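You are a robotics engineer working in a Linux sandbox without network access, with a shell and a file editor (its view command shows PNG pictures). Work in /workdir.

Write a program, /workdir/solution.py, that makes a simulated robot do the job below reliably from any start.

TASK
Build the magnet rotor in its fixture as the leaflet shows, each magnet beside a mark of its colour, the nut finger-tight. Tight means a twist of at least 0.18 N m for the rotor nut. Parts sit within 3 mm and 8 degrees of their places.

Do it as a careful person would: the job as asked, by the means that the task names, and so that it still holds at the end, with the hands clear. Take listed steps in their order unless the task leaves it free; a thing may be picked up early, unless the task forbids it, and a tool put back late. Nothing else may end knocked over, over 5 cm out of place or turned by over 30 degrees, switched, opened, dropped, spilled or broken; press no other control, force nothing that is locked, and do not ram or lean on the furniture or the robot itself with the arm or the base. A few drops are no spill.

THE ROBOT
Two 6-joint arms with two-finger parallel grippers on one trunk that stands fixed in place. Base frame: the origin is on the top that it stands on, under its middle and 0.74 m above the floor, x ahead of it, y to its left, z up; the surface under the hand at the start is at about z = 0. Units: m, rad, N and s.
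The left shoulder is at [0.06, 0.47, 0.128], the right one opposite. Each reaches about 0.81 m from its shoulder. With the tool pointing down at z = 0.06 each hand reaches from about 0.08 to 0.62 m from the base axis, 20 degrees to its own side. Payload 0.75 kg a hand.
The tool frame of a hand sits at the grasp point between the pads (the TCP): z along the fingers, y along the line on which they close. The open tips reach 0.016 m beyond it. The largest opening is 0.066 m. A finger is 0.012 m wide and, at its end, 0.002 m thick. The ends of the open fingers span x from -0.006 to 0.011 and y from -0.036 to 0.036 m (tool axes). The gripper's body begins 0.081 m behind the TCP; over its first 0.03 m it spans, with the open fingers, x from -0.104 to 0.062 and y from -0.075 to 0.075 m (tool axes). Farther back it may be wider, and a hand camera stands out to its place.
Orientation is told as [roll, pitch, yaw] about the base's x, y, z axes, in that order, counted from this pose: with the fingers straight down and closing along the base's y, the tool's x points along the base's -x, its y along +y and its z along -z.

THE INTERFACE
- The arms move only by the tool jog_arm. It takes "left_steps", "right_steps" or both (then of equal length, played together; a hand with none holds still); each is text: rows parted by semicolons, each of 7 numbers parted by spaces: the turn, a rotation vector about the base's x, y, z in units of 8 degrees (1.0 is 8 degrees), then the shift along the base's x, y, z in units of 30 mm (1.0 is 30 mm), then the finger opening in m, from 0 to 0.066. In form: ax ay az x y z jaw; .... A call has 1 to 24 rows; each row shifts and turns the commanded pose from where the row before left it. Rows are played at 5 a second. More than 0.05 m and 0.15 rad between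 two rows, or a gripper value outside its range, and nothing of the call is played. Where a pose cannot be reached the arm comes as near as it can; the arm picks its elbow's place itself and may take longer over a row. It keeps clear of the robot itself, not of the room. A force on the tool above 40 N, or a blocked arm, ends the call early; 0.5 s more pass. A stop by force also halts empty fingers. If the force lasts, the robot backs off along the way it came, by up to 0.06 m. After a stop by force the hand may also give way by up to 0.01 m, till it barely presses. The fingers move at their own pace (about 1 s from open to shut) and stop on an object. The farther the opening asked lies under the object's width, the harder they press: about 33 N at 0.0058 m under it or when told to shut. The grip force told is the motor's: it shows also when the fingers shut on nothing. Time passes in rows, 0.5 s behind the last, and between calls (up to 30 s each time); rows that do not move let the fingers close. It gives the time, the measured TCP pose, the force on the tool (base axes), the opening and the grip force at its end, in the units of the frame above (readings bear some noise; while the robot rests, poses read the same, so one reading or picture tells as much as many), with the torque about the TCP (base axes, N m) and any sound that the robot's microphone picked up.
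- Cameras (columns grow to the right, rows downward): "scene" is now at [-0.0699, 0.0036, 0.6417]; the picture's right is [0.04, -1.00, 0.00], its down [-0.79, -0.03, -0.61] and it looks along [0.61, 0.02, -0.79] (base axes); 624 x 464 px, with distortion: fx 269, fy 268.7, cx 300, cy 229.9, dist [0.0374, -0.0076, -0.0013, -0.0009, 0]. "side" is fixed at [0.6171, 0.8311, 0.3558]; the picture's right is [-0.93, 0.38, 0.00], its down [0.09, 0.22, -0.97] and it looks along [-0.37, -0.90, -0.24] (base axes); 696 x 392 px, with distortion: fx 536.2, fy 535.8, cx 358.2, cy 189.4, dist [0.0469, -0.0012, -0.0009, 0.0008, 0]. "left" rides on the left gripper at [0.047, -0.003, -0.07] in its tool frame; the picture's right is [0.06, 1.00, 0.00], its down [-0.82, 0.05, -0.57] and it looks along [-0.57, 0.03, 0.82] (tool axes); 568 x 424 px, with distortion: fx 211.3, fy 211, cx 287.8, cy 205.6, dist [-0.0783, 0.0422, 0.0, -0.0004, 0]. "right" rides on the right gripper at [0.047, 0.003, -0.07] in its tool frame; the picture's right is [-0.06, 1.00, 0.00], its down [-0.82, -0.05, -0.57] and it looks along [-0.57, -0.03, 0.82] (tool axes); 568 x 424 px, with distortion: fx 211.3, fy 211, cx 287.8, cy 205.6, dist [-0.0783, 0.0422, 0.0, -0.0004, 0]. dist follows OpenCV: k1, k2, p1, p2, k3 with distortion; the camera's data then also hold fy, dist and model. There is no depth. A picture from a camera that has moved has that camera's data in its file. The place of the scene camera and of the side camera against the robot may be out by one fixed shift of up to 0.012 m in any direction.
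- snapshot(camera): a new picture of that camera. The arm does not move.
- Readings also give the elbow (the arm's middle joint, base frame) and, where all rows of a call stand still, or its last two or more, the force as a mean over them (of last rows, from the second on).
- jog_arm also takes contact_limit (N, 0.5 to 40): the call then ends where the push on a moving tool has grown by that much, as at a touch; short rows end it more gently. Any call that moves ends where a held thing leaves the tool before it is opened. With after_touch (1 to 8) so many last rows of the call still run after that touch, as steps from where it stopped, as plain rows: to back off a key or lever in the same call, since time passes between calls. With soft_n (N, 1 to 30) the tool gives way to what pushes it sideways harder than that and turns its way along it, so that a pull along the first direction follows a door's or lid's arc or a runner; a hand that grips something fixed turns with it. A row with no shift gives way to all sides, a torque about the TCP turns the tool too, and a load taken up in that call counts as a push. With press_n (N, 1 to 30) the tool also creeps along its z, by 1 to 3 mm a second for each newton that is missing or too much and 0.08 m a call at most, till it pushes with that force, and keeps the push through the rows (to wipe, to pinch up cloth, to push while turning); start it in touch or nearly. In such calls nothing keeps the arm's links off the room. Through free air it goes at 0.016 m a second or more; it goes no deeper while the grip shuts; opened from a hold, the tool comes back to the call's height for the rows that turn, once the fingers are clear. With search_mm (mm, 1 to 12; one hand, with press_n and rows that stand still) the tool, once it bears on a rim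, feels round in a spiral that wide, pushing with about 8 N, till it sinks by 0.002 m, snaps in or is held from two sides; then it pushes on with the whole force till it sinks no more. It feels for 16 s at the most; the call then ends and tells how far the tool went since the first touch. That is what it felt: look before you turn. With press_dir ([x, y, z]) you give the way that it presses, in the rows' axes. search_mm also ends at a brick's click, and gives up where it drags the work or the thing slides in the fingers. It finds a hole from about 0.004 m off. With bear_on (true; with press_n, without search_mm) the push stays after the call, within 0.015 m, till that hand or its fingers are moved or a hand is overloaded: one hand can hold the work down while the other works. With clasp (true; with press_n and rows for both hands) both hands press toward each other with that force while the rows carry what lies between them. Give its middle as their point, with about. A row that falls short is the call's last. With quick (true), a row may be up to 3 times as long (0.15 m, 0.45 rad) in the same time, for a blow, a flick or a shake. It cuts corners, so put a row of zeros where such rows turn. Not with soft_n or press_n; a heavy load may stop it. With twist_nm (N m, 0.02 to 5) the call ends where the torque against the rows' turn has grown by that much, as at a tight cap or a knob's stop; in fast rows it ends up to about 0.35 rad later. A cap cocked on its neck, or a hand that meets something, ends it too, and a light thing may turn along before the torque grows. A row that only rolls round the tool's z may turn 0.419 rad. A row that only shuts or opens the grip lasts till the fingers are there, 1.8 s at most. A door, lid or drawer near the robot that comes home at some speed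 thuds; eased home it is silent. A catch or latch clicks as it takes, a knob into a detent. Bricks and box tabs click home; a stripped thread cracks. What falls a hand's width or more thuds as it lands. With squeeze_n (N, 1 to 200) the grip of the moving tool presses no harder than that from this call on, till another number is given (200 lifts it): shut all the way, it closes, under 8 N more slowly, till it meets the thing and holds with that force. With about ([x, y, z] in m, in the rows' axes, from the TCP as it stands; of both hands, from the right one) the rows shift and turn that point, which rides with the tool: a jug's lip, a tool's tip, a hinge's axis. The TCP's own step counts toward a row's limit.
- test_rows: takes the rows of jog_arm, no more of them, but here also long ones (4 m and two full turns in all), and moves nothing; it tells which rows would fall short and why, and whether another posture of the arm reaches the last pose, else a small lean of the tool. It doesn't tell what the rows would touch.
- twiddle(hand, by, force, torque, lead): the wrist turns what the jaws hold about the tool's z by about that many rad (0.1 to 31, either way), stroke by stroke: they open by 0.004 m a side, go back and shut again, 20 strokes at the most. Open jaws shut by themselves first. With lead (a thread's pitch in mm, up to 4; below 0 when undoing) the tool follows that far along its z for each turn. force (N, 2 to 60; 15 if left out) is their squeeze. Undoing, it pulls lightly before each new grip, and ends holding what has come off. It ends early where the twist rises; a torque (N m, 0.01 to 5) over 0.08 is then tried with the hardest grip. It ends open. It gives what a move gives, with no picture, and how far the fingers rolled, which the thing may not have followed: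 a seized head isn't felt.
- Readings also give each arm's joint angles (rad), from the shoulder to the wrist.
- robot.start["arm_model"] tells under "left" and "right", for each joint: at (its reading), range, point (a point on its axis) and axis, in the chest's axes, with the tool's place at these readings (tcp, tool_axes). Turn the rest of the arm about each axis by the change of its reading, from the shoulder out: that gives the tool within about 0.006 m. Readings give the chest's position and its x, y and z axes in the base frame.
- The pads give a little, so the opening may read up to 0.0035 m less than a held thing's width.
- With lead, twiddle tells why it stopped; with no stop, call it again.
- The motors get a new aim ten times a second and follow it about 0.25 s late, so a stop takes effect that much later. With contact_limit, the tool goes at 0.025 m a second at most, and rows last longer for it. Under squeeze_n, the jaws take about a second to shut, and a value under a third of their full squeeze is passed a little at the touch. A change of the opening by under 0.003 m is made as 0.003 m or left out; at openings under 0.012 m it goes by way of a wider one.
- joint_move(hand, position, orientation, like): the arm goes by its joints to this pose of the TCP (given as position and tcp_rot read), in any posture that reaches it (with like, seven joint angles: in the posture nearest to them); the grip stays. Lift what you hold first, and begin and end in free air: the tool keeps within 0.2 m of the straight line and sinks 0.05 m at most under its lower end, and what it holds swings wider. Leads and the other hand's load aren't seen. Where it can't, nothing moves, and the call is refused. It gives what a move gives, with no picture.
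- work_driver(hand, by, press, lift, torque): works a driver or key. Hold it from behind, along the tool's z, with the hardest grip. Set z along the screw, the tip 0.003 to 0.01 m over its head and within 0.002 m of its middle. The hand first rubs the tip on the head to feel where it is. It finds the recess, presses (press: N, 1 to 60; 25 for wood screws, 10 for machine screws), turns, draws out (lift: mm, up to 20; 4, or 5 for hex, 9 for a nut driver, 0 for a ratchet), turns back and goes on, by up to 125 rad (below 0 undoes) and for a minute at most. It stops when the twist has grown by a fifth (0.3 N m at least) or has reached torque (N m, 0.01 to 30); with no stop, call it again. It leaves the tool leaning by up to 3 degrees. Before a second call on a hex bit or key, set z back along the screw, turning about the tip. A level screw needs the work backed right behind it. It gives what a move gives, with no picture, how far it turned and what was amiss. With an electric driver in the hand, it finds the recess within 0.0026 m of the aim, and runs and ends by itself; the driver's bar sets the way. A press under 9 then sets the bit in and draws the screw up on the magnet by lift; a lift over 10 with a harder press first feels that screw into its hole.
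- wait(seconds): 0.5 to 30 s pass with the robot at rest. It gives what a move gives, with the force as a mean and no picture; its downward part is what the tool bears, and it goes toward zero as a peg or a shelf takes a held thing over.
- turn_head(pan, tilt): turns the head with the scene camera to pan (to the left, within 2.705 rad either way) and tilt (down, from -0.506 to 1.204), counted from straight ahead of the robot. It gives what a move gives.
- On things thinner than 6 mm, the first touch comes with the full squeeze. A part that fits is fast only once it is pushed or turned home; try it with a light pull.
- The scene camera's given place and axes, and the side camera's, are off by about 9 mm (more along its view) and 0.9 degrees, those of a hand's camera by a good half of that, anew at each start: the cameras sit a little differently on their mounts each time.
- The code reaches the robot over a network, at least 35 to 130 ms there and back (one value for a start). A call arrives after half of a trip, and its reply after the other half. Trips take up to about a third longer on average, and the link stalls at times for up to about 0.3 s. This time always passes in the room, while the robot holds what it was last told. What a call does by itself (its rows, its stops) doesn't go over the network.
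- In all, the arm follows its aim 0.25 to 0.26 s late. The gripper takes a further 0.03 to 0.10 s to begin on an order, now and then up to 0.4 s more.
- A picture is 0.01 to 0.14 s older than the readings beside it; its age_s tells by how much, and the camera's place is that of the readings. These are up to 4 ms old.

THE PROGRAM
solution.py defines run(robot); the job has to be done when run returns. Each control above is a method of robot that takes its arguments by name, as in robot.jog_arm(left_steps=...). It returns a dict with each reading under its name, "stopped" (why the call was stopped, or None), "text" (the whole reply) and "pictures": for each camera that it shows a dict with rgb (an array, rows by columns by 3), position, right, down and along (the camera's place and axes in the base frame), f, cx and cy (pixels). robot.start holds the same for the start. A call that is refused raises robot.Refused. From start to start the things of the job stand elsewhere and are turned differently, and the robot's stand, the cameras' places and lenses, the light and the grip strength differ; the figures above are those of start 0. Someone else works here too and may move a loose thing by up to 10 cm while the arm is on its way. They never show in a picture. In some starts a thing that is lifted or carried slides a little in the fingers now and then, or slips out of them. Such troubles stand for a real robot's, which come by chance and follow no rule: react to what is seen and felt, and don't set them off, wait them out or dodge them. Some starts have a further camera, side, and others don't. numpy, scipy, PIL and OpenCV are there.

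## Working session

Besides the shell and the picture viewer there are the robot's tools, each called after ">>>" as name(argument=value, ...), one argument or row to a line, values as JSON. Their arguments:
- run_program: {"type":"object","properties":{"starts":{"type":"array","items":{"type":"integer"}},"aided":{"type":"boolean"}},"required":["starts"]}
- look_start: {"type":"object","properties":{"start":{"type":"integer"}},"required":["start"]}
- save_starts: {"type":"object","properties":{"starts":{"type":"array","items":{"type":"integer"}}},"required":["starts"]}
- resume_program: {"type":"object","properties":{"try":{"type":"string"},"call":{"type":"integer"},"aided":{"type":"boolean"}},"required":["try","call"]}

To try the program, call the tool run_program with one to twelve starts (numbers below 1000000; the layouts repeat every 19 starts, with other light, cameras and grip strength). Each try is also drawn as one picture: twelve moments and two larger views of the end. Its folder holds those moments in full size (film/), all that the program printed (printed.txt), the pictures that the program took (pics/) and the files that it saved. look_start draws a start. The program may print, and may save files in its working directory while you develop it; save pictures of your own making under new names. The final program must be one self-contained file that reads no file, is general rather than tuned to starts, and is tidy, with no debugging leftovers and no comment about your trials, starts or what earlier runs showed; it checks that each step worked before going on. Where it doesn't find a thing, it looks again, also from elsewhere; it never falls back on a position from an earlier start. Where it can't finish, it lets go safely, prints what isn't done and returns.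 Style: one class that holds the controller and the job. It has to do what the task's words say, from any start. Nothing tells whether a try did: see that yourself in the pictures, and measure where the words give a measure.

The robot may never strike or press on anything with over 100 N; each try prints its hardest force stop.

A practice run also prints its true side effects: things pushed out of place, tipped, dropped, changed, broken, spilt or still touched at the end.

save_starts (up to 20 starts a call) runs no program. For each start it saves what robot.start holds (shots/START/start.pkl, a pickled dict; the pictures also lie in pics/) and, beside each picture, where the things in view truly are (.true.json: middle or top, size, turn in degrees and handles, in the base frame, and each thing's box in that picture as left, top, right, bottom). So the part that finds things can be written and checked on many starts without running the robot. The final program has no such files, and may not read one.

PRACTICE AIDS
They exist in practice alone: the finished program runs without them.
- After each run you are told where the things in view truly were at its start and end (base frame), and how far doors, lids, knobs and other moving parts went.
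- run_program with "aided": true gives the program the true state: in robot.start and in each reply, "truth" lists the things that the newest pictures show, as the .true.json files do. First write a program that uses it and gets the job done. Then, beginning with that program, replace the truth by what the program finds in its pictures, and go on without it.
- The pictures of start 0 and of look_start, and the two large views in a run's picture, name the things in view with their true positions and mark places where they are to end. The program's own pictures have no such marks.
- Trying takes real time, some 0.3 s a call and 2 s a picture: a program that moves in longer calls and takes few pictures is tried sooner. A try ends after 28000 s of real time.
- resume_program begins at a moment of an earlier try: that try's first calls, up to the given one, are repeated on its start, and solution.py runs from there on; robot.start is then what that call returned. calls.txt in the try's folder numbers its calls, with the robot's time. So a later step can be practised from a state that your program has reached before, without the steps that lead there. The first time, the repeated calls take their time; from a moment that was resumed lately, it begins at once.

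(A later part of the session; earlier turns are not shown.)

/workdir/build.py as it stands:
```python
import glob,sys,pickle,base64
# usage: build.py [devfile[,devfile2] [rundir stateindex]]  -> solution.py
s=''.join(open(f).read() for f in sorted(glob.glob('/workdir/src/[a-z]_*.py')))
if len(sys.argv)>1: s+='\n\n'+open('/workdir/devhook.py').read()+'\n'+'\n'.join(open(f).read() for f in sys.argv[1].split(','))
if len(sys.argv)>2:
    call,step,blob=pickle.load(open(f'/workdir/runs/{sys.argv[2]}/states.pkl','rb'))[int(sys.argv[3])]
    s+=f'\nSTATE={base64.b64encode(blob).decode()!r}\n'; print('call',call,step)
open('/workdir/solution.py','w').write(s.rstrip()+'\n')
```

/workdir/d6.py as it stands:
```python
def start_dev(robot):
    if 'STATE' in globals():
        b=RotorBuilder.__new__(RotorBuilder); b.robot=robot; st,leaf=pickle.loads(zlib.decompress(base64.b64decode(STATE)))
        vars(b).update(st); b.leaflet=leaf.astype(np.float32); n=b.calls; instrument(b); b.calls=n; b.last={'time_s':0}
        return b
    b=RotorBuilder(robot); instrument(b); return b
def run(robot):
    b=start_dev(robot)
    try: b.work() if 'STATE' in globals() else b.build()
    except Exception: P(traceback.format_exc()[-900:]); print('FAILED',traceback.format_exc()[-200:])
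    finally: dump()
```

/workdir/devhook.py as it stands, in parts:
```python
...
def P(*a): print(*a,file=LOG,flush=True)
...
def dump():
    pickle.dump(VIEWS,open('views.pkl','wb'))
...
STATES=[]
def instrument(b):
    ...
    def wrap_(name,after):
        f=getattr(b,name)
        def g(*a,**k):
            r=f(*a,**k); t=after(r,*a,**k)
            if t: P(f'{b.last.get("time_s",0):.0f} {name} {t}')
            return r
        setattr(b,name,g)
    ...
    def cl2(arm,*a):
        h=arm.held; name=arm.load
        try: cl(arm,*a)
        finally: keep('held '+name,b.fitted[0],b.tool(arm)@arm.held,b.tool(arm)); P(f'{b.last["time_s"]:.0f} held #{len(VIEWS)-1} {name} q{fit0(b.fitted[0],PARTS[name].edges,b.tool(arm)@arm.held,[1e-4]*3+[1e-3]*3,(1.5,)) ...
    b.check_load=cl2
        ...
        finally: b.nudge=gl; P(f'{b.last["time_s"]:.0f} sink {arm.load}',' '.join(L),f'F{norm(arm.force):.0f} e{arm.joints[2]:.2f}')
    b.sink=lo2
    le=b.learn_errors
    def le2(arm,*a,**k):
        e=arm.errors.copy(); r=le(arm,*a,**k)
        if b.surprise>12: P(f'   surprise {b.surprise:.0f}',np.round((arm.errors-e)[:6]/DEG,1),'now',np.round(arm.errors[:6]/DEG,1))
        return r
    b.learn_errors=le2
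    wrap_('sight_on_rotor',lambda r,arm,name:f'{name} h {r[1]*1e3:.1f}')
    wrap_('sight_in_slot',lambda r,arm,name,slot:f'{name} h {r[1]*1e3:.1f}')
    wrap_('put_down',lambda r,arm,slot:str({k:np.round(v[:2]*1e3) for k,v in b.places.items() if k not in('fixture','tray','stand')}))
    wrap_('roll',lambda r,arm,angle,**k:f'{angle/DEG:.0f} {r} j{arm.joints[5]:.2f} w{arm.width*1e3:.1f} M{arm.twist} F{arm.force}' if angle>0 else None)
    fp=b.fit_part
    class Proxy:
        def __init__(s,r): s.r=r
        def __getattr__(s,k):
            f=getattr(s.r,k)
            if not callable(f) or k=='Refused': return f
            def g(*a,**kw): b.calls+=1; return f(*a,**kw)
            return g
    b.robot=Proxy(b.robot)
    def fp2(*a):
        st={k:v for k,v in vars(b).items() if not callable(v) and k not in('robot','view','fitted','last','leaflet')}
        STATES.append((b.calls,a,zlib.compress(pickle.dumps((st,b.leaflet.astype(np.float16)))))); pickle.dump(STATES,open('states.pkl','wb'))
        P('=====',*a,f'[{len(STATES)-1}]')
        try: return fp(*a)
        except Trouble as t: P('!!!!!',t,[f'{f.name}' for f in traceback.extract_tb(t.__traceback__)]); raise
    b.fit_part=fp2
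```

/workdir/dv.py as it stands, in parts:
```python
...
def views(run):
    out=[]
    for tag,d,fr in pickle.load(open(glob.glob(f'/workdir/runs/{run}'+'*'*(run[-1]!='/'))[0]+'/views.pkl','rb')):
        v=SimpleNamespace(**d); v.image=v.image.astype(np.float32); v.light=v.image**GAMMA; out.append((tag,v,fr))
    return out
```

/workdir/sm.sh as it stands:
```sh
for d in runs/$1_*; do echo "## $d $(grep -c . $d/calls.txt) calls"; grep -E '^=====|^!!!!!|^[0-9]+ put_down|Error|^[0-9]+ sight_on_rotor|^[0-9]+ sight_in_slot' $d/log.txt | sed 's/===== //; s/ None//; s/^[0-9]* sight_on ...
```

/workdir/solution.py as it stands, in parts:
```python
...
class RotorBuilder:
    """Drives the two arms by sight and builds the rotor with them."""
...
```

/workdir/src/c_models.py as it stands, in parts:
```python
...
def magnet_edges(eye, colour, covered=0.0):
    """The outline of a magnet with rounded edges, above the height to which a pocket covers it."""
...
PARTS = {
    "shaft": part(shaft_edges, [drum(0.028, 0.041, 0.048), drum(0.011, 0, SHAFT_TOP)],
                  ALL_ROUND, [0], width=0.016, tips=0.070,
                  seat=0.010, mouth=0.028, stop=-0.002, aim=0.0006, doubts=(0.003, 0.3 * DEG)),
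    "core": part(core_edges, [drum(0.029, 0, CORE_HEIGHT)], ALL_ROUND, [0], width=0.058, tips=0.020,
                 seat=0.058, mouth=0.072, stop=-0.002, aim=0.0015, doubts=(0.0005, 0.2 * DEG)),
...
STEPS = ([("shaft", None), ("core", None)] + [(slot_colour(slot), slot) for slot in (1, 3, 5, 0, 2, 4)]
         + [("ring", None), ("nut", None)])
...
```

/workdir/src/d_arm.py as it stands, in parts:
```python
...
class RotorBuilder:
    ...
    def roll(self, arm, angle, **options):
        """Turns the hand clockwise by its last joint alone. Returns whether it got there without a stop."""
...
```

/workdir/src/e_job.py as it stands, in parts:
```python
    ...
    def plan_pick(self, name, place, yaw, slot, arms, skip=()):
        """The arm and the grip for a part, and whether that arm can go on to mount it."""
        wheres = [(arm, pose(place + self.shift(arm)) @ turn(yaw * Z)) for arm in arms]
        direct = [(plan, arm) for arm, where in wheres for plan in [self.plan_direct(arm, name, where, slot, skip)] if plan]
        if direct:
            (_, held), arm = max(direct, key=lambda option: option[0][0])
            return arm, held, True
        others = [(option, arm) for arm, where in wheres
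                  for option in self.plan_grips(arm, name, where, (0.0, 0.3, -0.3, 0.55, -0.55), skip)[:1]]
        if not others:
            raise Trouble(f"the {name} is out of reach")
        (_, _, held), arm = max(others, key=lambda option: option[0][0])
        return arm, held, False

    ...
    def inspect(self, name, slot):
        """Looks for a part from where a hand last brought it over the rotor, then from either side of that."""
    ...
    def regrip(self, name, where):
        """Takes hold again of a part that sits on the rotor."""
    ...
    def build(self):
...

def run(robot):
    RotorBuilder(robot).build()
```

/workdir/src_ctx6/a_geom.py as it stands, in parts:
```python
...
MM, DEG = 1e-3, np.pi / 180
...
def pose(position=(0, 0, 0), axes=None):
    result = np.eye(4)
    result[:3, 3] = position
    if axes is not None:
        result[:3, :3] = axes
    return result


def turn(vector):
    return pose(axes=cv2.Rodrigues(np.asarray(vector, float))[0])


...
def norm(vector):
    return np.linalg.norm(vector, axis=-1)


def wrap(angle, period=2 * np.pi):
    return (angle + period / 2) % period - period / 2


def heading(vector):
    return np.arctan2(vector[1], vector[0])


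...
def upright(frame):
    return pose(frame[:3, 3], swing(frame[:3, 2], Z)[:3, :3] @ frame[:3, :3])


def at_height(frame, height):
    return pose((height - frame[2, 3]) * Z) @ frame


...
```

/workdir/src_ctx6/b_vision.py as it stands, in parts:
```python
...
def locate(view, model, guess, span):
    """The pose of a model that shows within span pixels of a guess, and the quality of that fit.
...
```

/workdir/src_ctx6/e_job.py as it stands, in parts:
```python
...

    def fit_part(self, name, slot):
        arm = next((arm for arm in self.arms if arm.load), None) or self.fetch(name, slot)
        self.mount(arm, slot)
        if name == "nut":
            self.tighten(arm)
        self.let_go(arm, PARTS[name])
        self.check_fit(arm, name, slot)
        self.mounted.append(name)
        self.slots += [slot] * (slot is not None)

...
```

```bash
cd /workdir && python - <<'E'
def sub(f,a,b,n=1):
    s=open(f).read(); assert s.count(a)>=1,(f,a); assert n==0 or s.count(a)==n,(f,a,s.count(a)); open(f,'w').write(s.replace(a,b))
J='src/e_job.py'; H='devhook.py'
sub(J,'''        if not others:
''','''        if not others:
            self.wrong.append((name, self.places.pop(name, place)))
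''')
sub(H,'''        if b.surprise>12: P(f'   surprise {b.surprise:.0f}',np.round((arm.errors-e)[:6]/DEG,1),'now',np.round(arm.errors[:6]/DEG,1))''',
'''        if np.abs(arm.errors-e)[:6].max()>.8*DEG: P('   jump',np.round((arm.errors-e)[:6]/DEG,1),'now',np.round(arm.errors[:6]/DEG,1),np.round(arm.errors[12:14]*1e3))''')
sub(H,'''    wrap_('sight_on_rotor',lambda r,arm,name:f'{name} h {r[1]*1e3:.1f}')
    wrap_('sight_in_slot',lambda r,arm,name,slot:f'{name} h {r[1]*1e3:.1f}')
''','''    wrap_('sight_fitted',lambda r,arm,name,slot:f'{name} h '+('NONE' if r[0] is None else f'{r[1]*1e3:.1f}'))
''')
sub(H,'fp=b.fit_part','fp=b.advance')
sub(H,'b.fit_part=fp2','b.advance=fp2')
sub(H,'''        P('=====',*a,f'[{len(STATES)-1}]')''','''        P('=====' if not b.post or b.mishap else '-----',*a,f'[{len(STATES)-1}]')''')
sub(H,"cl(arm,*a)\n","cl(arm,*a)\n")
open('d6.py','w').write('''def run(robot):
    b=start_dev(robot)
    if 'inject' in globals(): inject(b)
    if 'STATE' in globals():
        global STEPS
        n=len(b.mounted); full=STEPS; b.get_ready=lambda:True; adv=b.advance
        b.advance=lambda name,slot: True if full.index((name,slot))<n else adv(name,slot)
    try: b.build()
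    except Exception: P(traceback.format_exc()[-900:]); print('FAILED',traceback.format_exc()[-200:])
    finally: dump()
''')
sub('sm.sh',"|^[0-9]+ sight_on_rotor|^[0-9]+ sight_in_slot","|^[0-9]+ sight_fitted")
sub('sm.sh',"s/^[0-9]* sight_on_rotor [a-z]* //; s/^[0-9]* sight_in_slot [a-z]* //;","s/^[0-9]* sight_fitted [a-z]* //;")
sub('sm.sh',"fit_part","advance")
E
cat > t20.py <<'E'
# relay magnets: yaw search against the known yaw
from dv import *
import re,time
for run in sorted(glob.glob('runs/023_*')+glob.glob('runs/030_*')):
    V=views(run[5:]+'/'); L=open(run+'/log.txt').read()
    for i,c in re.findall(r'put_down.*\n\d+ plan_pick.*\n(?:(?!\d+ sight #\d+ . magnet).*\n)*?\d+ sight #(\d+) . magnet_edges(red|blue)',L):
        t,v,fr=V[int(i)]; t0=time.time(); out=[]
        for off in (0,50,110):
            guess=pose([.008,-.006,0])@fr[0]@turn(off*DEG*Z); guess=at_height(upright(guess),0)
            fits=[locate(v,PARTS[c].edges,guess@turn(a*Z),40) for a in np.radians(range(0,180,20))]
            b=np.argmax([q+.1*(k==0) for k,(_,q) in enumerate(fits)]); s,q=fits[b]
            out.append(f'{q:.2f} yaw{wrap(heading(s[:3,0])-heading(fr[0][:3,0]),np.pi)/DEG:5.1f} d{norm(s[:3,3]-fr[0][:3,3])*1e3:4.1f}')
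        print(run[5:],i,c,*out,f'{(time.time()-t0)/3:.1f}s',sep=' | ')
E
python t20.py
```

```text
023_start1 | 41 | red | 1.00 yaw -0.3 d 1.2 | 1.00 yaw -1.6 d 9.5 | 1.00 yaw -1.6 d 9.5 | 3.1s
023_start3 | 54 | red | 1.00 yaw -0.1 d 0.1 | 1.00 yaw -2.4 d14.0 | 1.00 yaw -2.4 d14.0 | 3.2s
023_start3 | 68 | red | 1.00 yaw  0.1 d 0.6 | 1.00 yaw -2.6 d16.9 | 1.00 yaw -2.6 d16.9 | 3.3s
023_start3 | 99 | blue | 1.00 yaw  0.3 d 0.1 | 1.00 yaw -2.3 d11.7 | 1.00 yaw -2.3 d11.7 | 3.2s
023_start3 | 121 | blue | 1.00 yaw  0.4 d 0.7 | 1.00 yaw -2.6 d12.0 | 1.00 yaw -2.6 d12.0 | 3.3s
030_start12 | 41 | red | 1.00 yaw -0.5 d 1.0 | 1.00 yaw  1.7 d 7.4 | 1.00 yaw  1.7 d 7.4 | 3.6s
030_start12 | 55 | red | 1.00 yaw  0.0 d 0.3 | 1.00 yaw  2.3 d10.9 | 1.00 yaw  2.3 d10.9 | 3.6s
030_start12 | 73 | red | 1.00 yaw -0.7 d 0.2 | 1.00 yaw -3.1 d 7.2 | 1.00 yaw -3.1 d 7.2 | 3.6s
030_start12 | 87 | blue | 0.95 yaw -0.3 d 1.3 | 0.98 yaw  3.9 d42.9 | 0.98 yaw  3.9 d42.9 | 3.6s
030_start12 | 101 | blue | 0.98 yaw  0.0 d 9.7 | 0.93 yaw  2.6 d15.1 | 0.93 yaw  2.6 d15.1 | 3.6s
030_start8 | 41 | red | 1.00 yaw -0.7 d 0.3 | 1.00 yaw -2.0 d 0.3 | 1.00 yaw -2.0 d 0.3 | 3.2s
030_start8 | 63 | red | 1.00 yaw -0.6 d 1.3 | 1.00 yaw  1.3 d 7.9 | 1.00 yaw  1.3 d 7.9 | 3.1s
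030_start8 | 81 | red | 0.98 yaw -0.2 d 0.3 | 0.97 yaw -3.9 d 2.6 | 0.97 yaw -3.9 d 2.6 | 3.1s
030_start8 | 103 | blue | 1.00 yaw -0.2 d 0.7 | 1.00 yaw -1.6 d 2.8 | 1.00 yaw -1.6 d 2.8 | 2.9s
030_start8 | 133 | blue | 0.97 yaw -1.5 d 2.9 | 0.93 yaw  3.2 d 0.7 | 0.93 yaw  3.2 d 0.7 | 3.3s
030_start8 | 147 | blue | 1.00 yaw -0.9 d 9.4 | 0.87 yaw -4.3 d 6.5 | 0.87 yaw -4.3 d 6.5 | 3.5s
030_start9 | 41 | red | 1.00 yaw -0.1 d 1.0 | 0.98 yaw -2.0 d11.9 | 0.98 yaw -2.0 d11.9 | 3.5s
```

```bash
cd /workdir && python build.py d6.py && python -m pyflakes solution.py 2>/dev/null | head; python -c "import solution"
```

```text
(no output)
```

>>> run_program(
  starts=[19,20,23,26,29,30],
  aided=true,
)

```text
start 19: the program crashed; ended at 0 s after 0 calls; force stops 0; side effects: none; picture: runs/031_start19/film.png
truly, at the start (base frame, m): collared shaft middle [0.295, -0.2, 0.06], turned -121.0 degrees; rotor core middle [0.263, 0.075, 0.02], turned -37.0 degrees; red magnet middle [0.149, -0.266, 0.026], turned -90.0 degrees; blue magnet middle [0.201, -0.266, 0.026], turned -90.0 degrees; red magnet middle [0.149, -0.31, 0.026], turned -90.0 degrees; blue magnet middle [0.201, -0.31, 0.026], turned -90.0 degrees; red magnet middle [0.149, -0.354, 0.026], turned -90.0 degrees; blue magnet middle [0.201, -0.354, 0.026], turned -90.0 degrees; balance ring middle [0.292, 0.217, 0.005], turned 112.0 degrees; rotor nut middle [0.202, -0.195, 0.006], turned -6.0 degrees; leaflet middle [0.533, -0.206, 0.133], turned -105.0 degrees
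truly, at the end (base frame, m): collared shaft middle [0.295, -0.2, 0.06], turned -121.0 degrees; rotor core middle [0.263, 0.075, 0.02], turned -37.0 degrees; red magnet middle [0.149, -0.266, 0.026], turned -90.0 degrees; blue magnet middle [0.201, -0.266, 0.026], turned -90.0 degrees; red magnet middle [0.149, -0.31, 0.026], turned -90.0 degrees; blue magnet middle [0.201, -0.31, 0.026], turned -90.0 degrees; red magnet middle [0.149, -0.354, 0.026], turned -90.0 degrees; blue magnet middle [0.201, -0.354, 0.026], turned -90.0 degrees; balance ring middle [0.292, 0.217, 0.005], turned 112.0 degrees; rotor nut middle [0.202, -0.195, 0.006], turned -6.0 degrees; leaflet middle [0.533, -0.206, 0.133], turned -105.0 degrees
Traceback (most recent call last):
  File "solution.py", line 1690, in run
    b=start_dev(robot)
      ^^^^^^^^^
NameError: name 'start_dev' is not defined

start 20: the program crashed; ended at 0 s after 0 calls; force stops 0; side effects: none; picture: runs/031_start20/film.png
truly, at the start (base frame, m): collared shaft middle [0.179, 0.198, 0.066], turned -153.0 degrees; rotor core middle [-0.075, 0.245, 0.02], turned 172.0 degrees; red magnet middle [0.099, -0.116, 0.026], turned -90.0 degrees; blue magnet middle [0.151, -0.116, 0.026], turned -90.0 degrees; red magnet middle [0.099, -0.16, 0.026], turned -90.0 degrees; blue magnet middle [0.151, -0.16, 0.026], turned -90.0 degrees; red magnet middle [0.099, -0.204, 0.026], turned -90.0 degrees; blue magnet middle [0.151, -0.204, 0.026], turned -90.0 degrees; balance ring middle [0.29, 0.099, 0.005], turned -122.0 degrees; rotor nut middle [0.109, -0.056, 0.006], turned -108.0 degrees; leaflet middle [0.501, -0.052, 0.133], turned -99.0 degrees
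truly, at the end (base frame, m): collared shaft middle [0.179, 0.198, 0.066], turned -153.0 degrees; rotor core middle [-0.075, 0.245, 0.02], turned 172.0 degrees; red magnet middle [0.099, -0.116, 0.026], turned -90.0 degrees; blue magnet middle [0.151, -0.116, 0.026], turned -90.0 degrees; red magnet middle [0.099, -0.16, 0.026], turned -90.0 degrees; blue magnet middle [0.151, -0.16, 0.026], turned -90.0 degrees; red magnet middle [0.099, -0.204, 0.026], turned -90.0 degrees; blue magnet middle [0.151, -0.204, 0.026], turned -90.0 degrees; balance ring middle [0.29, 0.099, 0.005], turned -122.0 degrees; rotor nut middle [0.109, -0.056, 0.006], turned -108.0 degrees; leaflet middle [0.501, -0.052, 0.133], turned -99.0 degrees
Traceback (most recent call last):
  File "solution.py", line 1690, in run
    b=start_dev(robot)
      ^^^^^^^^^
NameError: name 'start_dev' is not defined

start 23: the program crashed; ended at 0 s after 0 calls; force stops 0; side effects: none; picture: runs/031_start23/film.png
truly, at the start (base frame, m): collared shaft middle [0.433, 0.143, 0.06], turned -127.0 degrees; rotor core middle [0.311, 0.261, 0.02], turned 79.0 degrees; red magnet middle [0.249, -0.216, 0.026], turned -90.0 degrees; blue magnet middle [0.301, -0.216, 0.026], turned -90.0 degrees; red magnet middle [0.249, -0.26, 0.026], turned -90.0 degrees; blue magnet middle [0.301, -0.26, 0.026], turned -90.0 degrees; red magnet middle [0.249, -0.304, 0.026], turned -90.0 degrees; blue magnet middle [0.301, -0.304, 0.026], turned -90.0 degrees; balance ring middle [0.414, -0.017, 0.005], turned 2.0 degrees; rotor nut middle [0.378, -0.237, 0.006], turned -126.0 degrees; leaflet middle [0.608, 0.058, 0.133], turned -89.0 degrees
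truly, at the end (base frame, m): collared shaft middle [0.433, 0.143, 0.06], turned -127.0 degrees; rotor core middle [0.311, 0.261, 0.02], turned 79.0 degrees; red magnet middle [0.249, -0.216, 0.026], turned -90.0 degrees; blue magnet middle [0.301, -0.216, 0.026], turned -90.0 degrees; red magnet middle [0.249, -0.26, 0.026], turned -90.0 degrees; blue magnet middle [0.301, -0.26, 0.026], turned -90.0 degrees; red magnet middle [0.249, -0.304, 0.026], turned -90.0 degrees; blue magnet middle [0.301, -0.304, 0.026], turned -90.0 degrees; balance ring middle [0.414, -0.017, 0.005], turned 2.0 degrees; rotor nut middle [0.378, -0.237, 0.006], turned -126.0 degrees; leaflet middle [0.608, 0.058, 0.133], turned -89.0 degrees
Traceback (most recent call last):
  File "solution.py", line 1690, in run
    b=start_dev(robot)
      ^^^^^^^^^
NameError: name 'start_dev' is not defined

start 26: the program crashed; ended at 0 s after 0 calls; force stops 0; side effects: none; picture: runs/031_start26/film.png
truly, at the start (base frame, m): collared shaft middle [0.25, 0.407, 0.06], turned 19.0 degrees; rotor core middle [0.36, 0.188, 0.02], turned -138.0 degrees; red magnet middle [0.149, -0.116, 0.026], turned -90.0 degrees; blue magnet middle [0.201, -0.116, 0.026], turned -90.0 degrees; red magnet middle [0.149, -0.16, 0.026], turned -90.0 degrees; blue magnet middle [0.201, -0.16, 0.026], turned -90.0 degrees; red magnet middle [0.149, -0.204, 0.026], turned -90.0 degrees; blue magnet middle [0.201, -0.204, 0.026], turned -90.0 degrees; balance ring middle [0.336, -0.066, 0.005], turned 119.0 degrees; rotor nut middle [0.266, -0.226, 0.006], turned 118.0 degrees; leaflet middle [0.565, 0.099, 0.133], turned -93.0 degrees
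truly, at the end (base frame, m): collared shaft middle [0.25, 0.407, 0.06], turned 19.0 degrees; rotor core middle [0.36, 0.188, 0.02], turned -138.0 degrees; red magnet middle [0.149, -0.116, 0.026], turned -90.0 degrees; blue magnet middle [0.201, -0.116, 0.026], turned -90.0 degrees; red magnet middle [0.149, -0.16, 0.026], turned -90.0 degrees; blue magnet middle [0.201, -0.16, 0.026], turned -90.0 degrees; red magnet middle [0.149, -0.204, 0.026], turned -90.0 degrees; blue magnet middle [0.201, -0.204, 0.026], turned -90.0 degrees; balance ring middle [0.336, -0.066, 0.005], turned 119.0 degrees; rotor nut middle [0.266, -0.226, 0.006], turned 118.0 degrees; leaflet middle [0.565, 0.099, 0.133], turned -93.0 degrees
Traceback (most recent call last):
  File "solution.py", line 1690, in run
    b=start_dev(robot)
      ^^^^^^^^^
NameError: name 'start_dev' is not defined

start 29: the program crashed; ended at 0 s after 0 calls; force stops 0; side effects: none; picture: runs/031_start29/film.png
truly, at the start (base frame, m): collared shaft middle [0.186, -0.147, 0.06], turned 101.0 degrees; rotor core middle [0.102, -0.136, 0.02], turned -180.0 degrees; red magnet middle [0.149, -0.216, 0.026], turned -90.0 degrees; blue magnet middle [0.201, -0.216, 0.026], turned -90.0 degrees; red magnet middle [0.149, -0.26, 0.026], turned -90.0 degrees; blue magnet middle [0.201, -0.26, 0.026], turned -90.0 degrees; red magnet middle [0.149, -0.304, 0.026], turned -90.0 degrees; blue magnet middle [0.201, -0.304, 0.026], turned -90.0 degrees; balance ring middle [0.197, 0.239, 0.005], turned 26.0 degrees; rotor nut middle [0.275, -0.173, 0.006], turned 105.0 degrees; leaflet middle [0.47, -0.141, 0.133], turned -81.0 degrees
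truly, at the end (base frame, m): collared shaft middle [0.186, -0.147, 0.06], turned 101.0 degrees; rotor core middle [0.102, -0.136, 0.02], turned -180.0 degrees; red magnet middle [0.149, -0.216, 0.026], turned -90.0 degrees; blue magnet middle [0.201, -0.216, 0.026], turned -90.0 degrees; red magnet middle [0.149, -0.26, 0.026], turned -90.0 degrees; blue magnet middle [0.201, -0.26, 0.026], turned -90.0 degrees; red magnet middle [0.149, -0.304, 0.026], turned -90.0 degrees; blue magnet middle [0.201, -0.304, 0.026], turned -90.0 degrees; balance ring middle [0.197, 0.239, 0.005], turned 26.0 degrees; rotor nut middle [0.275, -0.173, 0.006], turned 105.0 degrees; leaflet middle [0.47, -0.141, 0.133], turned -81.0 degrees
Traceback (most recent call last):
  File "solution.py", line 1690, in run
    b=start_dev(robot)
      ^^^^^^^^^
NameError: name 'start_dev' is not defined

start 30: the program crashed; ended at 0 s after 0 calls; force stops 0; side effects: none; picture: runs/031_start30/film.png
truly, at the start (base frame, m): collared shaft middle [0.436, 0.146, 0.06], turned -105.0 degrees; rotor core middle [0.376, -0.007, 0.02], turned 120.0 degrees; red magnet middle [0.199, -0.216, 0.026], turned -90.0 degrees; blue magnet middle [0.251, -0.216, 0.026], turned -90.0 degrees; red magnet middle [0.199, -0.26, 0.026], turned -90.0 degrees; blue magnet middle [0.251, -0.26, 0.026], turned -90.0 degrees; red magnet middle [0.199, -0.304, 0.026], turned -90.0 degrees; blue magnet middle [0.251, -0.304, 0.026], turned -90.0 degrees; balance ring middle [0.222, 0.046, 0.005], turned 9.0 degrees; rotor nut middle [0.418, -0.216, 0.006], turned 137.0 degrees; leaflet middle [0.598, -0.065, 0.133], turned -91.0 degrees
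truly, at the end (base frame, m): collared shaft middle [0.436, 0.146, 0.06], turned -105.0 degrees; rotor core middle [0.376, -0.007, 0.02], turned 120.0 degrees; red magnet middle [0.199, -0.216, 0.026], turned -90.0 degrees; blue magnet middle [0.251, -0.216, 0.026], turned -90.0 degrees; red magnet middle [0.199, -0.26, 0.026], turned -90.0 degrees; blue magnet middle [0.251, -0.26, 0.026], turned -90.0 degrees; red magnet middle [0.199, -0.304, 0.026], turned -90.0 degrees; blue magnet middle [0.251, -0.304, 0.026], turned -90.0 degrees; balance ring middle [0.222, 0.046, 0.005], turned 9.0 degrees; rotor nut middle [0.418, -0.216, 0.006], turned 137.0 degrees; leaflet middle [0.598, -0.065, 0.133], turned -91.0 degrees
Traceback (most recent call last):
  File "solution.py", line 1690, in run
    b=start_dev(robot)
      ^^^^^^^^^
NameError: name 'start_dev' is not defined
```

```bash
cd /workdir && cat >> devhook.py <<'E'
def start_dev(robot):
    if 'STATE' in globals():
        b=RotorBuilder.__new__(RotorBuilder); b.robot=robot; st,leaf=pickle.loads(zlib.decompress(base64.b64decode(STATE)))
        vars(b).update(st); b.leaflet=leaf.astype(np.float32); n=b.calls; instrument(b); b.calls=n; b.last={'time_s':0}
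        return b
    b=RotorBuilder(robot); instrument(b); return b
E
cat > lint.py <<'E'
# undefined globals / attributes never assigned in solution.py
import ast,builtins,sys,symtable
src=open('solution.py').read(); t=ast.parse(src); top=symtable.symtable(src,'s','exec')
defined={s.get_name() for s in top.get_symbols() if s.is_assigned() or s.is_imported() or s.is_namespace()}|set(dir(builtins))
used=set()
def walk(tb):
    for s in tb.get_symbols():
        if s.is_referenced() and (s.is_global() or tb is top):
            used.add(s.get_name())
            if s.get_name() not in defined: print('undefined',s.get_name(),'in',tb.get_name())
        if tb is not top and s.is_local() and s.is_assigned() and not s.is_referenced() and s.get_name()!='_' and tb.get_type()=='function' and not any(s.get_name() in [x.get_name() for x in c.get_symbols()] for c in tb.get_children()): print('unused local',s.get_name(),'in',tb.get_name())
    for c in tb.get_children(): walk(c)
walk(top)
print('unused globals',sorted(defined-set(dir(builtins))-used))
cls=next(n for n in t.body if isinstance(n,ast.ClassDef) and n.name=='RotorBuilder')
meth={n.name for n in cls.body if isinstance(n,ast.FunctionDef)}
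A=[n for n in ast.walk(cls) if isinstance(n,ast.Attribute) and isinstance(n.value,ast.Name) and n.value.id=='self']
st={n.attr for n in A if isinstance(n.ctx,ast.Store)}; ld={n.attr for n in A if isinstance(n.ctx,ast.Load)}
print('unknown attrs',ld-st-meth,'unused',(st|meth)-ld)
E
python build.py d6.py && python lint.py
```

```text
unused local smooth in slide
unused local corners in oblong
unused local flat in fixture_edges
unused local end in magnet_height
unused local corners in finger_solids
unused local ys in slab
unused local pivot in nudge
unused local sight in calibrate_camera
unused local place in obstacles
unused local aside in travel
unused local middle in plan_spot
unused local T0 in instrument
unused local depth in instrument
undefined STATE in start_dev
undefined inject in run
unused globals ['magnet_edges', 'run']
unknown attrs set() unused {'build', '__init__'}
```

>>> run_program(
  starts=[19,20,23,26,29,30],
  aided=true,
)

```text
start 19: the program ran to its end; ended at 1031 s after 779 calls; force stops 0; side effects: none; picture: runs/032_start19/film.png
truly, at the start (base frame, m): collared shaft middle [0.295, -0.2, 0.06], turned -121.0 degrees; rotor core middle [0.263, 0.075, 0.02], turned -37.0 degrees; red magnet middle [0.149, -0.266, 0.026], turned -90.0 degrees; blue magnet middle [0.201, -0.266, 0.026], turned -90.0 degrees; red magnet middle [0.149, -0.31, 0.026], turned -90.0 degrees; blue magnet middle [0.201, -0.31, 0.026], turned -90.0 degrees; red magnet middle [0.149, -0.354, 0.026], turned -90.0 degrees; blue magnet middle [0.201, -0.354, 0.026], turned -90.0 degrees; balance ring middle [0.292, 0.217, 0.005], turned 112.0 degrees; rotor nut middle [0.202, -0.195, 0.006], turned -6.0 degrees; leaflet middle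 [0.533, -0.206, 0.133], turned -105.0 degrees
truly, at the end (base frame, m): collared shaft middle [0.21, -0.1, 0.07], turned -94.0 degrees; rotor core middle [0.21, -0.1, 0.078], turned -94.0 degrees; red magnet middle [0.222, -0.083, 0.078], turned 56.0 degrees; blue magnet middle [0.231, -0.101, 0.078], turned -4.0 degrees; red magnet middle [0.189, -0.099, 0.078], turned -4.0 degrees; blue magnet middle [0.201, -0.081, 0.078], turned -63.0 degrees; red magnet middle [0.219, -0.119, 0.078], turned -64.0 degrees; blue magnet middle [0.198, -0.117, 0.078], turned 56.0 degrees; balance ring middle [0.21, -0.1, 0.103], turned 108.0 degrees; rotor nut middle [0.21, -0.1, 0.113], turned 152.0 degrees; leaflet middle [0.533, -0.206, 0.133], turned -105.0 degrees
Trouble: the left arm was stopped: stopped in row 6 (left hand): the held thing left the tool; the commanded pose is now the measured one
The rotor is built and its nut is tight.

start 20: the program ran to its end; ended at 942 s after 728 calls; force stops 0; side effects: none; picture: runs/032_start20/film.png
truly, at the start (base frame, m): collared shaft middle [0.179, 0.198, 0.066], turned -153.0 degrees; rotor core middle [-0.075, 0.245, 0.02], turned 172.0 degrees; red magnet middle [0.099, -0.116, 0.026], turned -90.0 degrees; blue magnet middle [0.151, -0.116, 0.026], turned -90.0 degrees; red magnet middle [0.099, -0.16, 0.026], turned -90.0 degrees; blue magnet middle [0.151, -0.16, 0.026], turned -90.0 degrees; red magnet middle [0.099, -0.204, 0.026], turned -90.0 degrees; blue magnet middle [0.151, -0.204, 0.026], turned -90.0 degrees; balance ring middle [0.29, 0.099, 0.005], turned -122.0 degrees; rotor nut middle [0.109, -0.056, 0.006], turned -108.0 degrees; leaflet middle [0.501, -0.052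, 0.133], turned -99.0 degrees
truly, at the end (base frame, m): collared shaft middle [0.16, 0.05, 0.07], turned -94.0 degrees; rotor core middle [0.161, 0.05, 0.078], turned -94.0 degrees; red magnet middle [0.173, 0.067, 0.078], turned -124.0 degrees; blue magnet middle [0.182, 0.048, 0.078], turned 176.0 degrees; red magnet middle [0.14, 0.051, 0.078], turned -4.0 degrees; blue magnet middle [0.152, 0.068, 0.078], turned 116.0 degrees; red magnet middle [0.17, 0.031, 0.078], turned -64.0 degrees; blue magnet middle [0.149, 0.032, 0.078], turned -124.0 degrees; balance ring middle [0.16, 0.05, 0.103], turned -148.0 degrees; rotor nut middle [0.16, 0.05, 0.113], turned -169.0 degrees
The rotor is built and its nut is tight.

start 23: the program ran to its end; ended at 1118 s after 879 calls; force stops 0; side effects: none; picture: runs/032_start23/film.png
truly, at the start (base frame, m): collared shaft middle [0.433, 0.143, 0.06], turned -127.0 degrees; rotor core middle [0.311, 0.261, 0.02], turned 79.0 degrees; red magnet middle [0.249, -0.216, 0.026], turned -90.0 degrees; blue magnet middle [0.301, -0.216, 0.026], turned -90.0 degrees; red magnet middle [0.249, -0.26, 0.026], turned -90.0 degrees; blue magnet middle [0.301, -0.26, 0.026], turned -90.0 degrees; red magnet middle [0.249, -0.304, 0.026], turned -90.0 degrees; blue magnet middle [0.301, -0.304, 0.026], turned -90.0 degrees; balance ring middle [0.414, -0.017, 0.005], turned 2.0 degrees; rotor nut middle [0.378, -0.237, 0.006], turned -126.0 degrees; leaflet middle [0.608, 0.058, 0.133], turned -89.0 degrees
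truly, at the end (base frame, m): collared shaft middle [0.31, -0.05, 0.07], turned -94.0 degrees; rotor core middle [0.31, -0.051, 0.078], turned -97.0 degrees; red magnet middle [0.323, -0.034, 0.078], turned -126.0 degrees; blue magnet middle [0.331, -0.053, 0.078], turned -5.0 degrees; red magnet middle [0.289, -0.048, 0.078], turned -6.0 degrees; blue magnet middle [0.302, -0.032, 0.078], turned -66.0 degrees; red magnet middle [0.318, -0.07, 0.078], turned -66.0 degrees; blue magnet middle [0.298, -0.068, 0.078], turned -126.0 degrees; balance ring middle [0.31, -0.051, 0.103], turned -16.0 degrees; rotor nut middle [0.31, -0.05, 0.113], turned -87.0 degrees
The rotor is built and its nut is tight.

start 26: the program ran to its end; ended at 1095 s after 854 calls; force stops 0; side effects: none; picture: runs/032_start26/film.png
truly, at the start (base frame, m): collared shaft middle [0.25, 0.407, 0.06], turned 19.0 degrees; rotor core middle [0.36, 0.188, 0.02], turned -138.0 degrees; red magnet middle [0.149, -0.116, 0.026], turned -90.0 degrees; blue magnet middle [0.201, -0.116, 0.026], turned -90.0 degrees; red magnet middle [0.149, -0.16, 0.026], turned -90.0 degrees; blue magnet middle [0.201, -0.16, 0.026], turned -90.0 degrees; red magnet middle [0.149, -0.204, 0.026], turned -90.0 degrees; blue magnet middle [0.201, -0.204, 0.026], turned -90.0 degrees; balance ring middle [0.336, -0.066, 0.005], turned 119.0 degrees; rotor nut middle [0.266, -0.226, 0.006], turned 118.0 degrees; leaflet middle [0.565, 0.099, 0.133], turned -93.0 degrees
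truly, at the end (base frame, m): collared shaft middle [0.21, 0.05, 0.07], turned -94.0 degrees; rotor core middle [0.21, 0.05, 0.078], turned -95.0 degrees; red magnet middle [0.222, 0.067, 0.078], turned -125.0 degrees; blue magnet middle [0.231, 0.048, 0.078], turned 175.0 degrees; red magnet middle [0.189, 0.051, 0.078], turned 175.0 degrees; blue magnet middle [0.202, 0.069, 0.078], turned 115.0 degrees; red magnet middle [0.219, 0.031, 0.078], turned -65.0 degrees; blue magnet middle [0.198, 0.033, 0.078], turned 55.0 degrees; balance ring middle [0.21, 0.05, 0.103], turned 20.0 degrees; rotor nut middle [0.21, 0.05, 0.113], turned 153.0 degrees
The rotor is built and its nut is tight.

start 29: the program ran to its end; ended at 1001 s after 763 calls; force stops 0; side effects: none; picture: runs/032_start29/film.png
truly, at the start (base frame, m): collared shaft middle [0.186, -0.147, 0.06], turned 101.0 degrees; rotor core middle [0.102, -0.136, 0.02], turned -180.0 degrees; red magnet middle [0.149, -0.216, 0.026], turned -90.0 degrees; blue magnet middle [0.201, -0.216, 0.026], turned -90.0 degrees; red magnet middle [0.149, -0.26, 0.026], turned -90.0 degrees; blue magnet middle [0.201, -0.26, 0.026], turned -90.0 degrees; red magnet middle [0.149, -0.304, 0.026], turned -90.0 degrees; blue magnet middle [0.201, -0.304, 0.026], turned -90.0 degrees; balance ring middle [0.197, 0.239, 0.005], turned 26.0 degrees; rotor nut middle [0.275, -0.173, 0.006], turned 105.0 degrees; leaflet middle [0.47, -0.141, 0.133], turned -81.0 degrees
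truly, at the end (base frame, m): collared shaft middle [0.21, -0.05, 0.07], turned -94.0 degrees; rotor core middle [0.21, -0.05, 0.078], turned -93.0 degrees; red magnet middle [0.221, -0.032, 0.078], turned 58.0 degrees; blue magnet middle [0.231, -0.051, 0.078], turned -3.0 degrees; red magnet middle [0.189, -0.049, 0.078], turned -3.0 degrees; blue magnet middle [0.2, -0.031, 0.078], turned -63.0 degrees; red magnet middle [0.22, -0.069, 0.078], turned -62.0 degrees; blue magnet middle [0.199, -0.067, 0.078], turned 57.0 degrees; balance ring middle [0.21, -0.05, 0.103], turned 83.0 degrees; rotor nut middle [0.21, -0.05, 0.113], turned 53.0 degrees; leaflet middle [0.47, -0.141, 0.133], turned -81.0 degrees
Trouble: the shaft is no longer where it was
Trouble: the core is no longer where it was
The rotor is built and its nut is tight.

start 30: the program ran to its end; ended at 945 s after 728 calls; force stops 0; side effects: none; picture: runs/032_start30/film.png
truly, at the start (base frame, m): collared shaft middle [0.436, 0.146, 0.06], turned -105.0 degrees; rotor core middle [0.376, -0.007, 0.02], turned 120.0 degrees; red magnet middle [0.199, -0.216, 0.026], turned -90.0 degrees; blue magnet middle [0.251, -0.216, 0.026], turned -90.0 degrees; red magnet middle [0.199, -0.26, 0.026], turned -90.0 degrees; blue magnet middle [0.251, -0.26, 0.026], turned -90.0 degrees; red magnet middle [0.199, -0.304, 0.026], turned -90.0 degrees; blue magnet middle [0.251, -0.304, 0.026], turned -90.0 degrees; balance ring middle [0.222, 0.046, 0.005], turned 9.0 degrees; rotor nut middle [0.418, -0.216, 0.006], turned 137.0 degrees; leaflet middle [0.598, -0.065, 0.133], turned -91.0 degrees
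truly, at the end (base frame, m): collared shaft middle [0.26, -0.05, 0.07], turned -94.0 degrees; rotor core middle [0.26, -0.05, 0.078], turned -94.0 degrees; red magnet middle [0.272, -0.033, 0.078], turned 56.0 degrees; blue magnet middle [0.281, -0.052, 0.078], turned -4.0 degrees; red magnet middle [0.24, -0.049, 0.078], turned -4.0 degrees; blue magnet middle [0.251, -0.031, 0.078], turned -64.0 degrees; red magnet middle [0.269, -0.069, 0.078], turned -64.0 degrees; blue magnet middle [0.248, -0.067, 0.078], turned 56.0 degrees; balance ring middle [0.26, -0.05, 0.103], turned 5.0 degrees; rotor nut middle [0.26, -0.05, 0.113], turned 93.0 degrees
The rotor is built and its nut is tight.
```

```bash
cd /workdir && sh sm.sh 032; for s in 19 20 23 26 29 30; do echo "$s: $(sed -n '/red 1/,$p' runs/032_start$s/log.txt | grep 'sight #.*core_edges' | sed 's/.*\[\(.*\)\]$/\1/' | awk '{printf "%s ",$3}')"; done; sed -n '/core None/,/red 1/p' runs/032_start23/log.txt | cut -c1-420 | tail -14
```

```text
## runs/032_start19 779 calls
shaft [0] h1.1;core [2];!!!!! the left arm row 6: the held thing left the tool [fetch, put_down, settle];core [3];core [4] h-0.2;red 1 [5] h2.0;red 3 [7] h2.0;red 5 [9];put_down h2.0;blue 0 [11] h0.0;blue 2 [13] h-2.0;blue 4 [15] h0.0;ring [17];put_down h-0.5;nut [19] h10.4 h9.1 h8.8 h6.7 h5.8 h4.3 h3.0 h1.4 h1.6;

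## runs/032_start20 728 calls
shaft [0] h-0.6;core [2] h-0.8;red 1 [4] h0.0;red 3 [6] h2.0;red 5 [8] h2.0;blue 0 [10] h0.0;blue 2 [12] h2.0;blue 4 [14] h0.0;ring [16] h-1.5;nut [18] h10.0 h8.6 h7.2 h5.9 h4.8 h3.1 h2.1 h1.1 h2.1;

## runs/032_start23 879 calls
shaft [0];put_down h1.0;core [2];put_down h0.2;red 1 [4] h2.0;red 3 [6] h0.0;red 5 [8] h2.0;blue 0 [10] h-2.0;blue 2 [12] h-2.0;blue 4 [14] h-2.0;ring [16];put_down h-1.2;nut [18] h9.8 h9.0 h7.7 h6.6 h5.2 h3.8 h2.8 h1.6 h1.0;

## runs/032_start26 854 calls
shaft [0] h-0.3;core [2] h-0.8;red 1 [4];put_down h2.0;red 3 [6] h2.0;red 5 [8] h0.0;blue 0 [10] h0.0;blue 2 [12];put_down h0.0;blue 4 [14] h0.0;ring [16] h-1.9;nut [18] h9.7 h8.3 h7.6 h5.7 h4.7 h3.7 h2.1 h1.2 h0.4 h0.2 h1.7;

## runs/032_start29 763 calls
shaft [0];!!!!! the shaft is no longer where it was [fetch, pick_loose, find_key];shaft [1];shaft [2] h-2.5;core [3];!!!!! the core is no longer where it was [fetch, pick_loose, close_in];core [4];core [5] h-2.0;red 1 [6] h0.0;red 3 [8] h2.0;red 5 [10] h2.0;blue 0 [12] h2.0;blue 2 [14] h0.0;blue 4 [16] h0.0;ring [18] h-2.1;nut [20] h10.3 h8.7 h8.4 h6.3 h5.5 h4.1 h2.9 h1.5 h1.3;

## runs/032_start30 728 calls
shaft [0] h0.3;core [2];put_down h-0.7;red 1 [4] h2.0;red 3 [6] h2.0;red 5 [8] h2.0;blue 0 [10] h-2.0;blue 2 [12] h-2.0;blue 4 [14] h0.0;ring [16] h-2.2;nut [18] h11.1 h10.0 h8.6 h7.5 h6.1 h4.6 h3.3 h2.1 h2.3;

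19: -0.2 -0. 0.2 -0.1 -0.2 0.1 -0.1 -0. 0.8 0.7 0.8 0.6 1.2 1.2 0.6 0.2 0.1 -0.1 
20: 5.9 5.8 5.7 6. 5.8 5.9 5.6 5.8 6.4 6. 5.6 5.3 5.3 5.2 5.2 5.3 5.5 5.4 4.9 3.7 4.8 3.8 3.5 0.8 -1. -1.3 -1. -1.1 -1.7 -1.2 -1.7 -1.7 
23: 0.4 0.5 0.5 0.6 0.4 0.3 0.8 0.5 0.7 0.9 0.6 1. 0.4 0.2 0.6 0. 0.3 0.1 0.4 0.2 0.2 0.4 0.8 1. 1.2 1.4 1.5 0.8 
26: 0. 0.1 -0.5 -0.4 -0.3 0.1 0.4 -0. 0.1 0.3 -0.2 -0.3 -0.2 -0.5 -0.5 -1. -0.8 -0.9 -0.8 -0.4 -0.3 -0.4 -0.3 -0.5 -0.5 -0.4 
29: -0.1 -0.2 -0.5 -0.2 -1.2 -0.7 -0.7 -0.9 -0.6 -0.5 -0.5 -1. 0.1 -0.2 -0.2 -0.1 -0.2 0.4 0.8 1. 1.5 1.5 1.4 1.4 1.2 0.8 0.8 0.6 
30: 0. 0.3 0.6 0.4 0.4 0.7 1.6 1.4 1.5 1.4 1.2 1. 0.3 0.8 0.9 0.2 0.3 0.3 
308 sink None (0.4,0.4,6.4|4) (0.2,0.1,5.3|4) (0.0,0.1,3.1|4) (-0.1,-0.0,2.0|5) (-0.2,-0.1,0.2|4) F5 e1.58
312 held #53 core q0.99 w57.3 [ 0.8 -0.2 -0.2] [-0.2 -0.1  0.1]
322 held #54 core q0.98 w57.3 [-0.   0.1  0. ] [ 0.1 -0.   0. ]
   jump [-0.  -0.7  0.9 -0.  -1.  -0. ] now [-0.  -0.1  0.5 -1.3 -1.2 -0.1] [316. -51.]
322 sight #55 r rotor_edges1() q0.98 [0.4 0.4 0.1] [-0.1  0.1 -0. ]
323 held #56 core q0.98 w57.3 [ 0. -0. -0.] [-0. -0.  0.]
323 sight #57 r rotor_edges1() q1.00 [-0.  0.  0.] [ 0.  0. -0.]
327 sink core (-0.2,1.0,79.6|-12) (0.1,1.3,79.3|-2) (-0.0,1.1,76.3|-1) (-0.2,0.9,73.6|-1) F9 e1.07
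330 sink core (-0.2,0.9,73.6|-1) (-0.3,0.3,69.8|-1) (0.4,-0.0,68.6|-1) (0.2,-0.8,66.3|-1) F9 e1.09
349 sink core (0.2,-0.8,66.3|-1) (0.2,-0.5,62.3|-1) (0.1,-0.4,59.0|-0) (0.3,-0.3,55.5|-2) (0.6,0.6,53.6|-0) (0.2,-0.3,48.6|-2) (0.6,0.1,46.0|-1) (-0.1,-0.5,41.6|-0) (0.2,-0.5,38.5|-1) (-0.5,-0.8,33.4|-1) (-0.3,-0.8,30.6|-1) (0.1,0.0,28.5|-0) (-0.0,-0.3,25.1|-1) (0.1,-0.4,21.9|0) (-0.3,-0.3,17.5|0) (-0.4,-0.4,13.4|1) (-0.3,-0.5,9.5|1) (-0.3,-0.3,6.1|1) (-0.4,-0.5,1.7|0) (-0.4,-0.8,0.3|10) (-0.4,-0.8,0.2|14) F15 e1.28
----- core None [3]
356 sight #58 r rotor_edges11 q0.89 [-0.2  0.  -0.1] [ 0.4 -0.2 -0.1]
356 sight_fitted core h 0.2
===== red 1 [4]
```

```bash
cd /workdir && grep -n -B7 -A4 '!!!!!' runs/032_start29/log.txt | cut -c1-200
```

```text
8-20 sight #1 r rotor_edges0() q1.00 [ 0.2 -0.2  0. ] [-0.  0.  0.]
9-   jump [-0.   0.4 -1.1  5.7  2.9  0.1] now [ 0.2  0.8 -1.1  3.   2.1  0.4] [217. -49.]
10-24 sight #2 r shaft_edges q0.81 [-26.5   1.8  -2.2] [-0.  -0.2 -1. ]
11-24 plan_pick shaft right direct=True lean 0
12-   jump [-0.  -0.  -0.4  2.   0.8 -0. ] now [ 0.2  0.8 -1.5  5.1  2.9  0.3] [218. -49.]
13-27 sight #3 r shaft_edges q0.87 [-9.5 -1.  -2. ] [-0.  -0.1 -0.4]
14-33 sight #4 r shaft_edges q0.49 NONE [ 161.6 -150.7    0.9] [-1.9 -0.6  0. ]
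15:!!!!! the shaft is no longer where it was ['fp2', 'advance', 'fetch', 'pick_loose', 'g', 'find_key']
16-===== shaft None [1]
17-46 survey fixture[206 -44] tray[ 168 -250] stand[190 122] shaft[ 176 -140] core[  98 -130] ring[188 236] nut[ 266 -164]
18-46 plan_pick shaft right direct=True lean 0
19-   jump [-0.   0.1 -0.  -4.4 -2.4 -0.1] now [ 0.2  0.8 -1.5  0.7  0.6  0.2] [218. -49.]
--
50-132 sight_fitted shaft h -2.5
51-===== core None [3]
52-141 survey fixture[206 -44] tray[ 168 -250] stand[190 122] core[  96 -130] ring[188 236] nut[ 266 -164]
53-141 plan_pick core right direct=True lean 0
54-150 sight #25 r core_edges q0.99 [0.5 1.5 0.1] [ 0.1 -0.1  0.3]
55-150 plan_pick core right direct=True lean 0
56-156 sight #26 r core_edges q0.05 NONE [ 114.6 -133.     5. ] [  0.8  -0.6 -88.1]
57:!!!!! the core is no longer where it was ['fp2', 'advance', 'fetch', 'pick_loose', 'close_in']
58-===== core None [4]
59-168 survey fixture[206 -44] tray[ 168 -250] stand[190 122] core[  44 -146] ring[188 236] nut[ 266 -164]
60-168 plan_pick core right direct=True lean 0
61-175 sight #27 r core_edges q0.98 [ 1.7  0.3 -0. ] [ 0.1 -0.  -1.4]
```

```bash
cd /workdir && cat > d11.py <<'E'
def run(robot):
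    b=start_dev(robot); arm=b.post[0]
    def truth():
        r=robot.snapshot(camera='scene'); T=r['truth']
        print([(t['name'],t.get('turn'),t.get('middle')) if isinstance(t,dict) else t for t in T if 'core' in str(t) or 'shaft' in str(t)],round(arm.twist,2),round(arm.joints[5]/DEG,1))
    seen,h=b.inspect('core',None); b.regrip('core',seen); truth()
    for sgn in (1,-1):
        for _ in range(40):
            b.roll(arm,sgn*.03)
            if sgn*arm.twist>.5: break
        truth()
    dump()
E
python build.py d11.py 032_start23 3
```

```text
call 286 ('core', None)
```

>>> resume_program(
  try="032_start23",
  call=286,
  aided=true,
)

```text
start 23: the program ran to its end; ended at 391 s after 38 calls; force stops 0; side effects: pm core is still touched; picture: runs/033_start23/film.png
truly, at the start (base frame, m): collared shaft middle [0.433, 0.143, 0.06], turned -127.0 degrees; rotor core middle [0.311, 0.261, 0.02], turned 79.0 degrees; red magnet middle [0.249, -0.216, 0.026], turned -90.0 degrees; blue magnet middle [0.301, -0.216, 0.026], turned -90.0 degrees; red magnet middle [0.249, -0.26, 0.026], turned -90.0 degrees; blue magnet middle [0.301, -0.26, 0.026], turned -90.0 degrees; red magnet middle [0.249, -0.304, 0.026], turned -90.0 degrees; blue magnet middle [0.301, -0.304, 0.026], turned -90.0 degrees; balance ring middle [0.414, -0.017, 0.005], turned 2.0 degrees; rotor nut middle [0.378, -0.237, 0.006], turned -126.0 degrees; leaflet middle [0.608, 0.058, 0.133], turned -89.0 degrees
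truly, at the end (base frame, m): collared shaft middle [0.31, -0.05, 0.07], turned -86.0 degrees; rotor core middle [0.31, -0.05, 0.078], turned -82.0 degrees; red magnet middle [0.249, -0.216, 0.026], turned -90.0 degrees; blue magnet middle [0.301, -0.216, 0.026], turned -90.0 degrees; red magnet middle [0.249, -0.26, 0.026], turned -90.0 degrees; blue magnet middle [0.301, -0.26, 0.026], turned -90.0 degrees; red magnet middle [0.249, -0.304, 0.026], turned -90.0 degrees; blue magnet middle [0.301, -0.304, 0.026], turned -90.0 degrees; balance ring middle [0.414, -0.017, 0.005], turned 2.0 degrees; rotor nut middle [0.378, -0.237, 0.006], turned -126.0 degrees; leaflet middle [0.608, 0.058, 0.133], turned -89.0 degrees
[('collared shaft', None, None), ('rotor core', None, None)] 0.01 77.8
[('collared shaft', None, None), ('rotor core', None, None)] 0.53 86.5
[('collared shaft', None, None), ('rotor core', None, None)] -0.65 71.6
```

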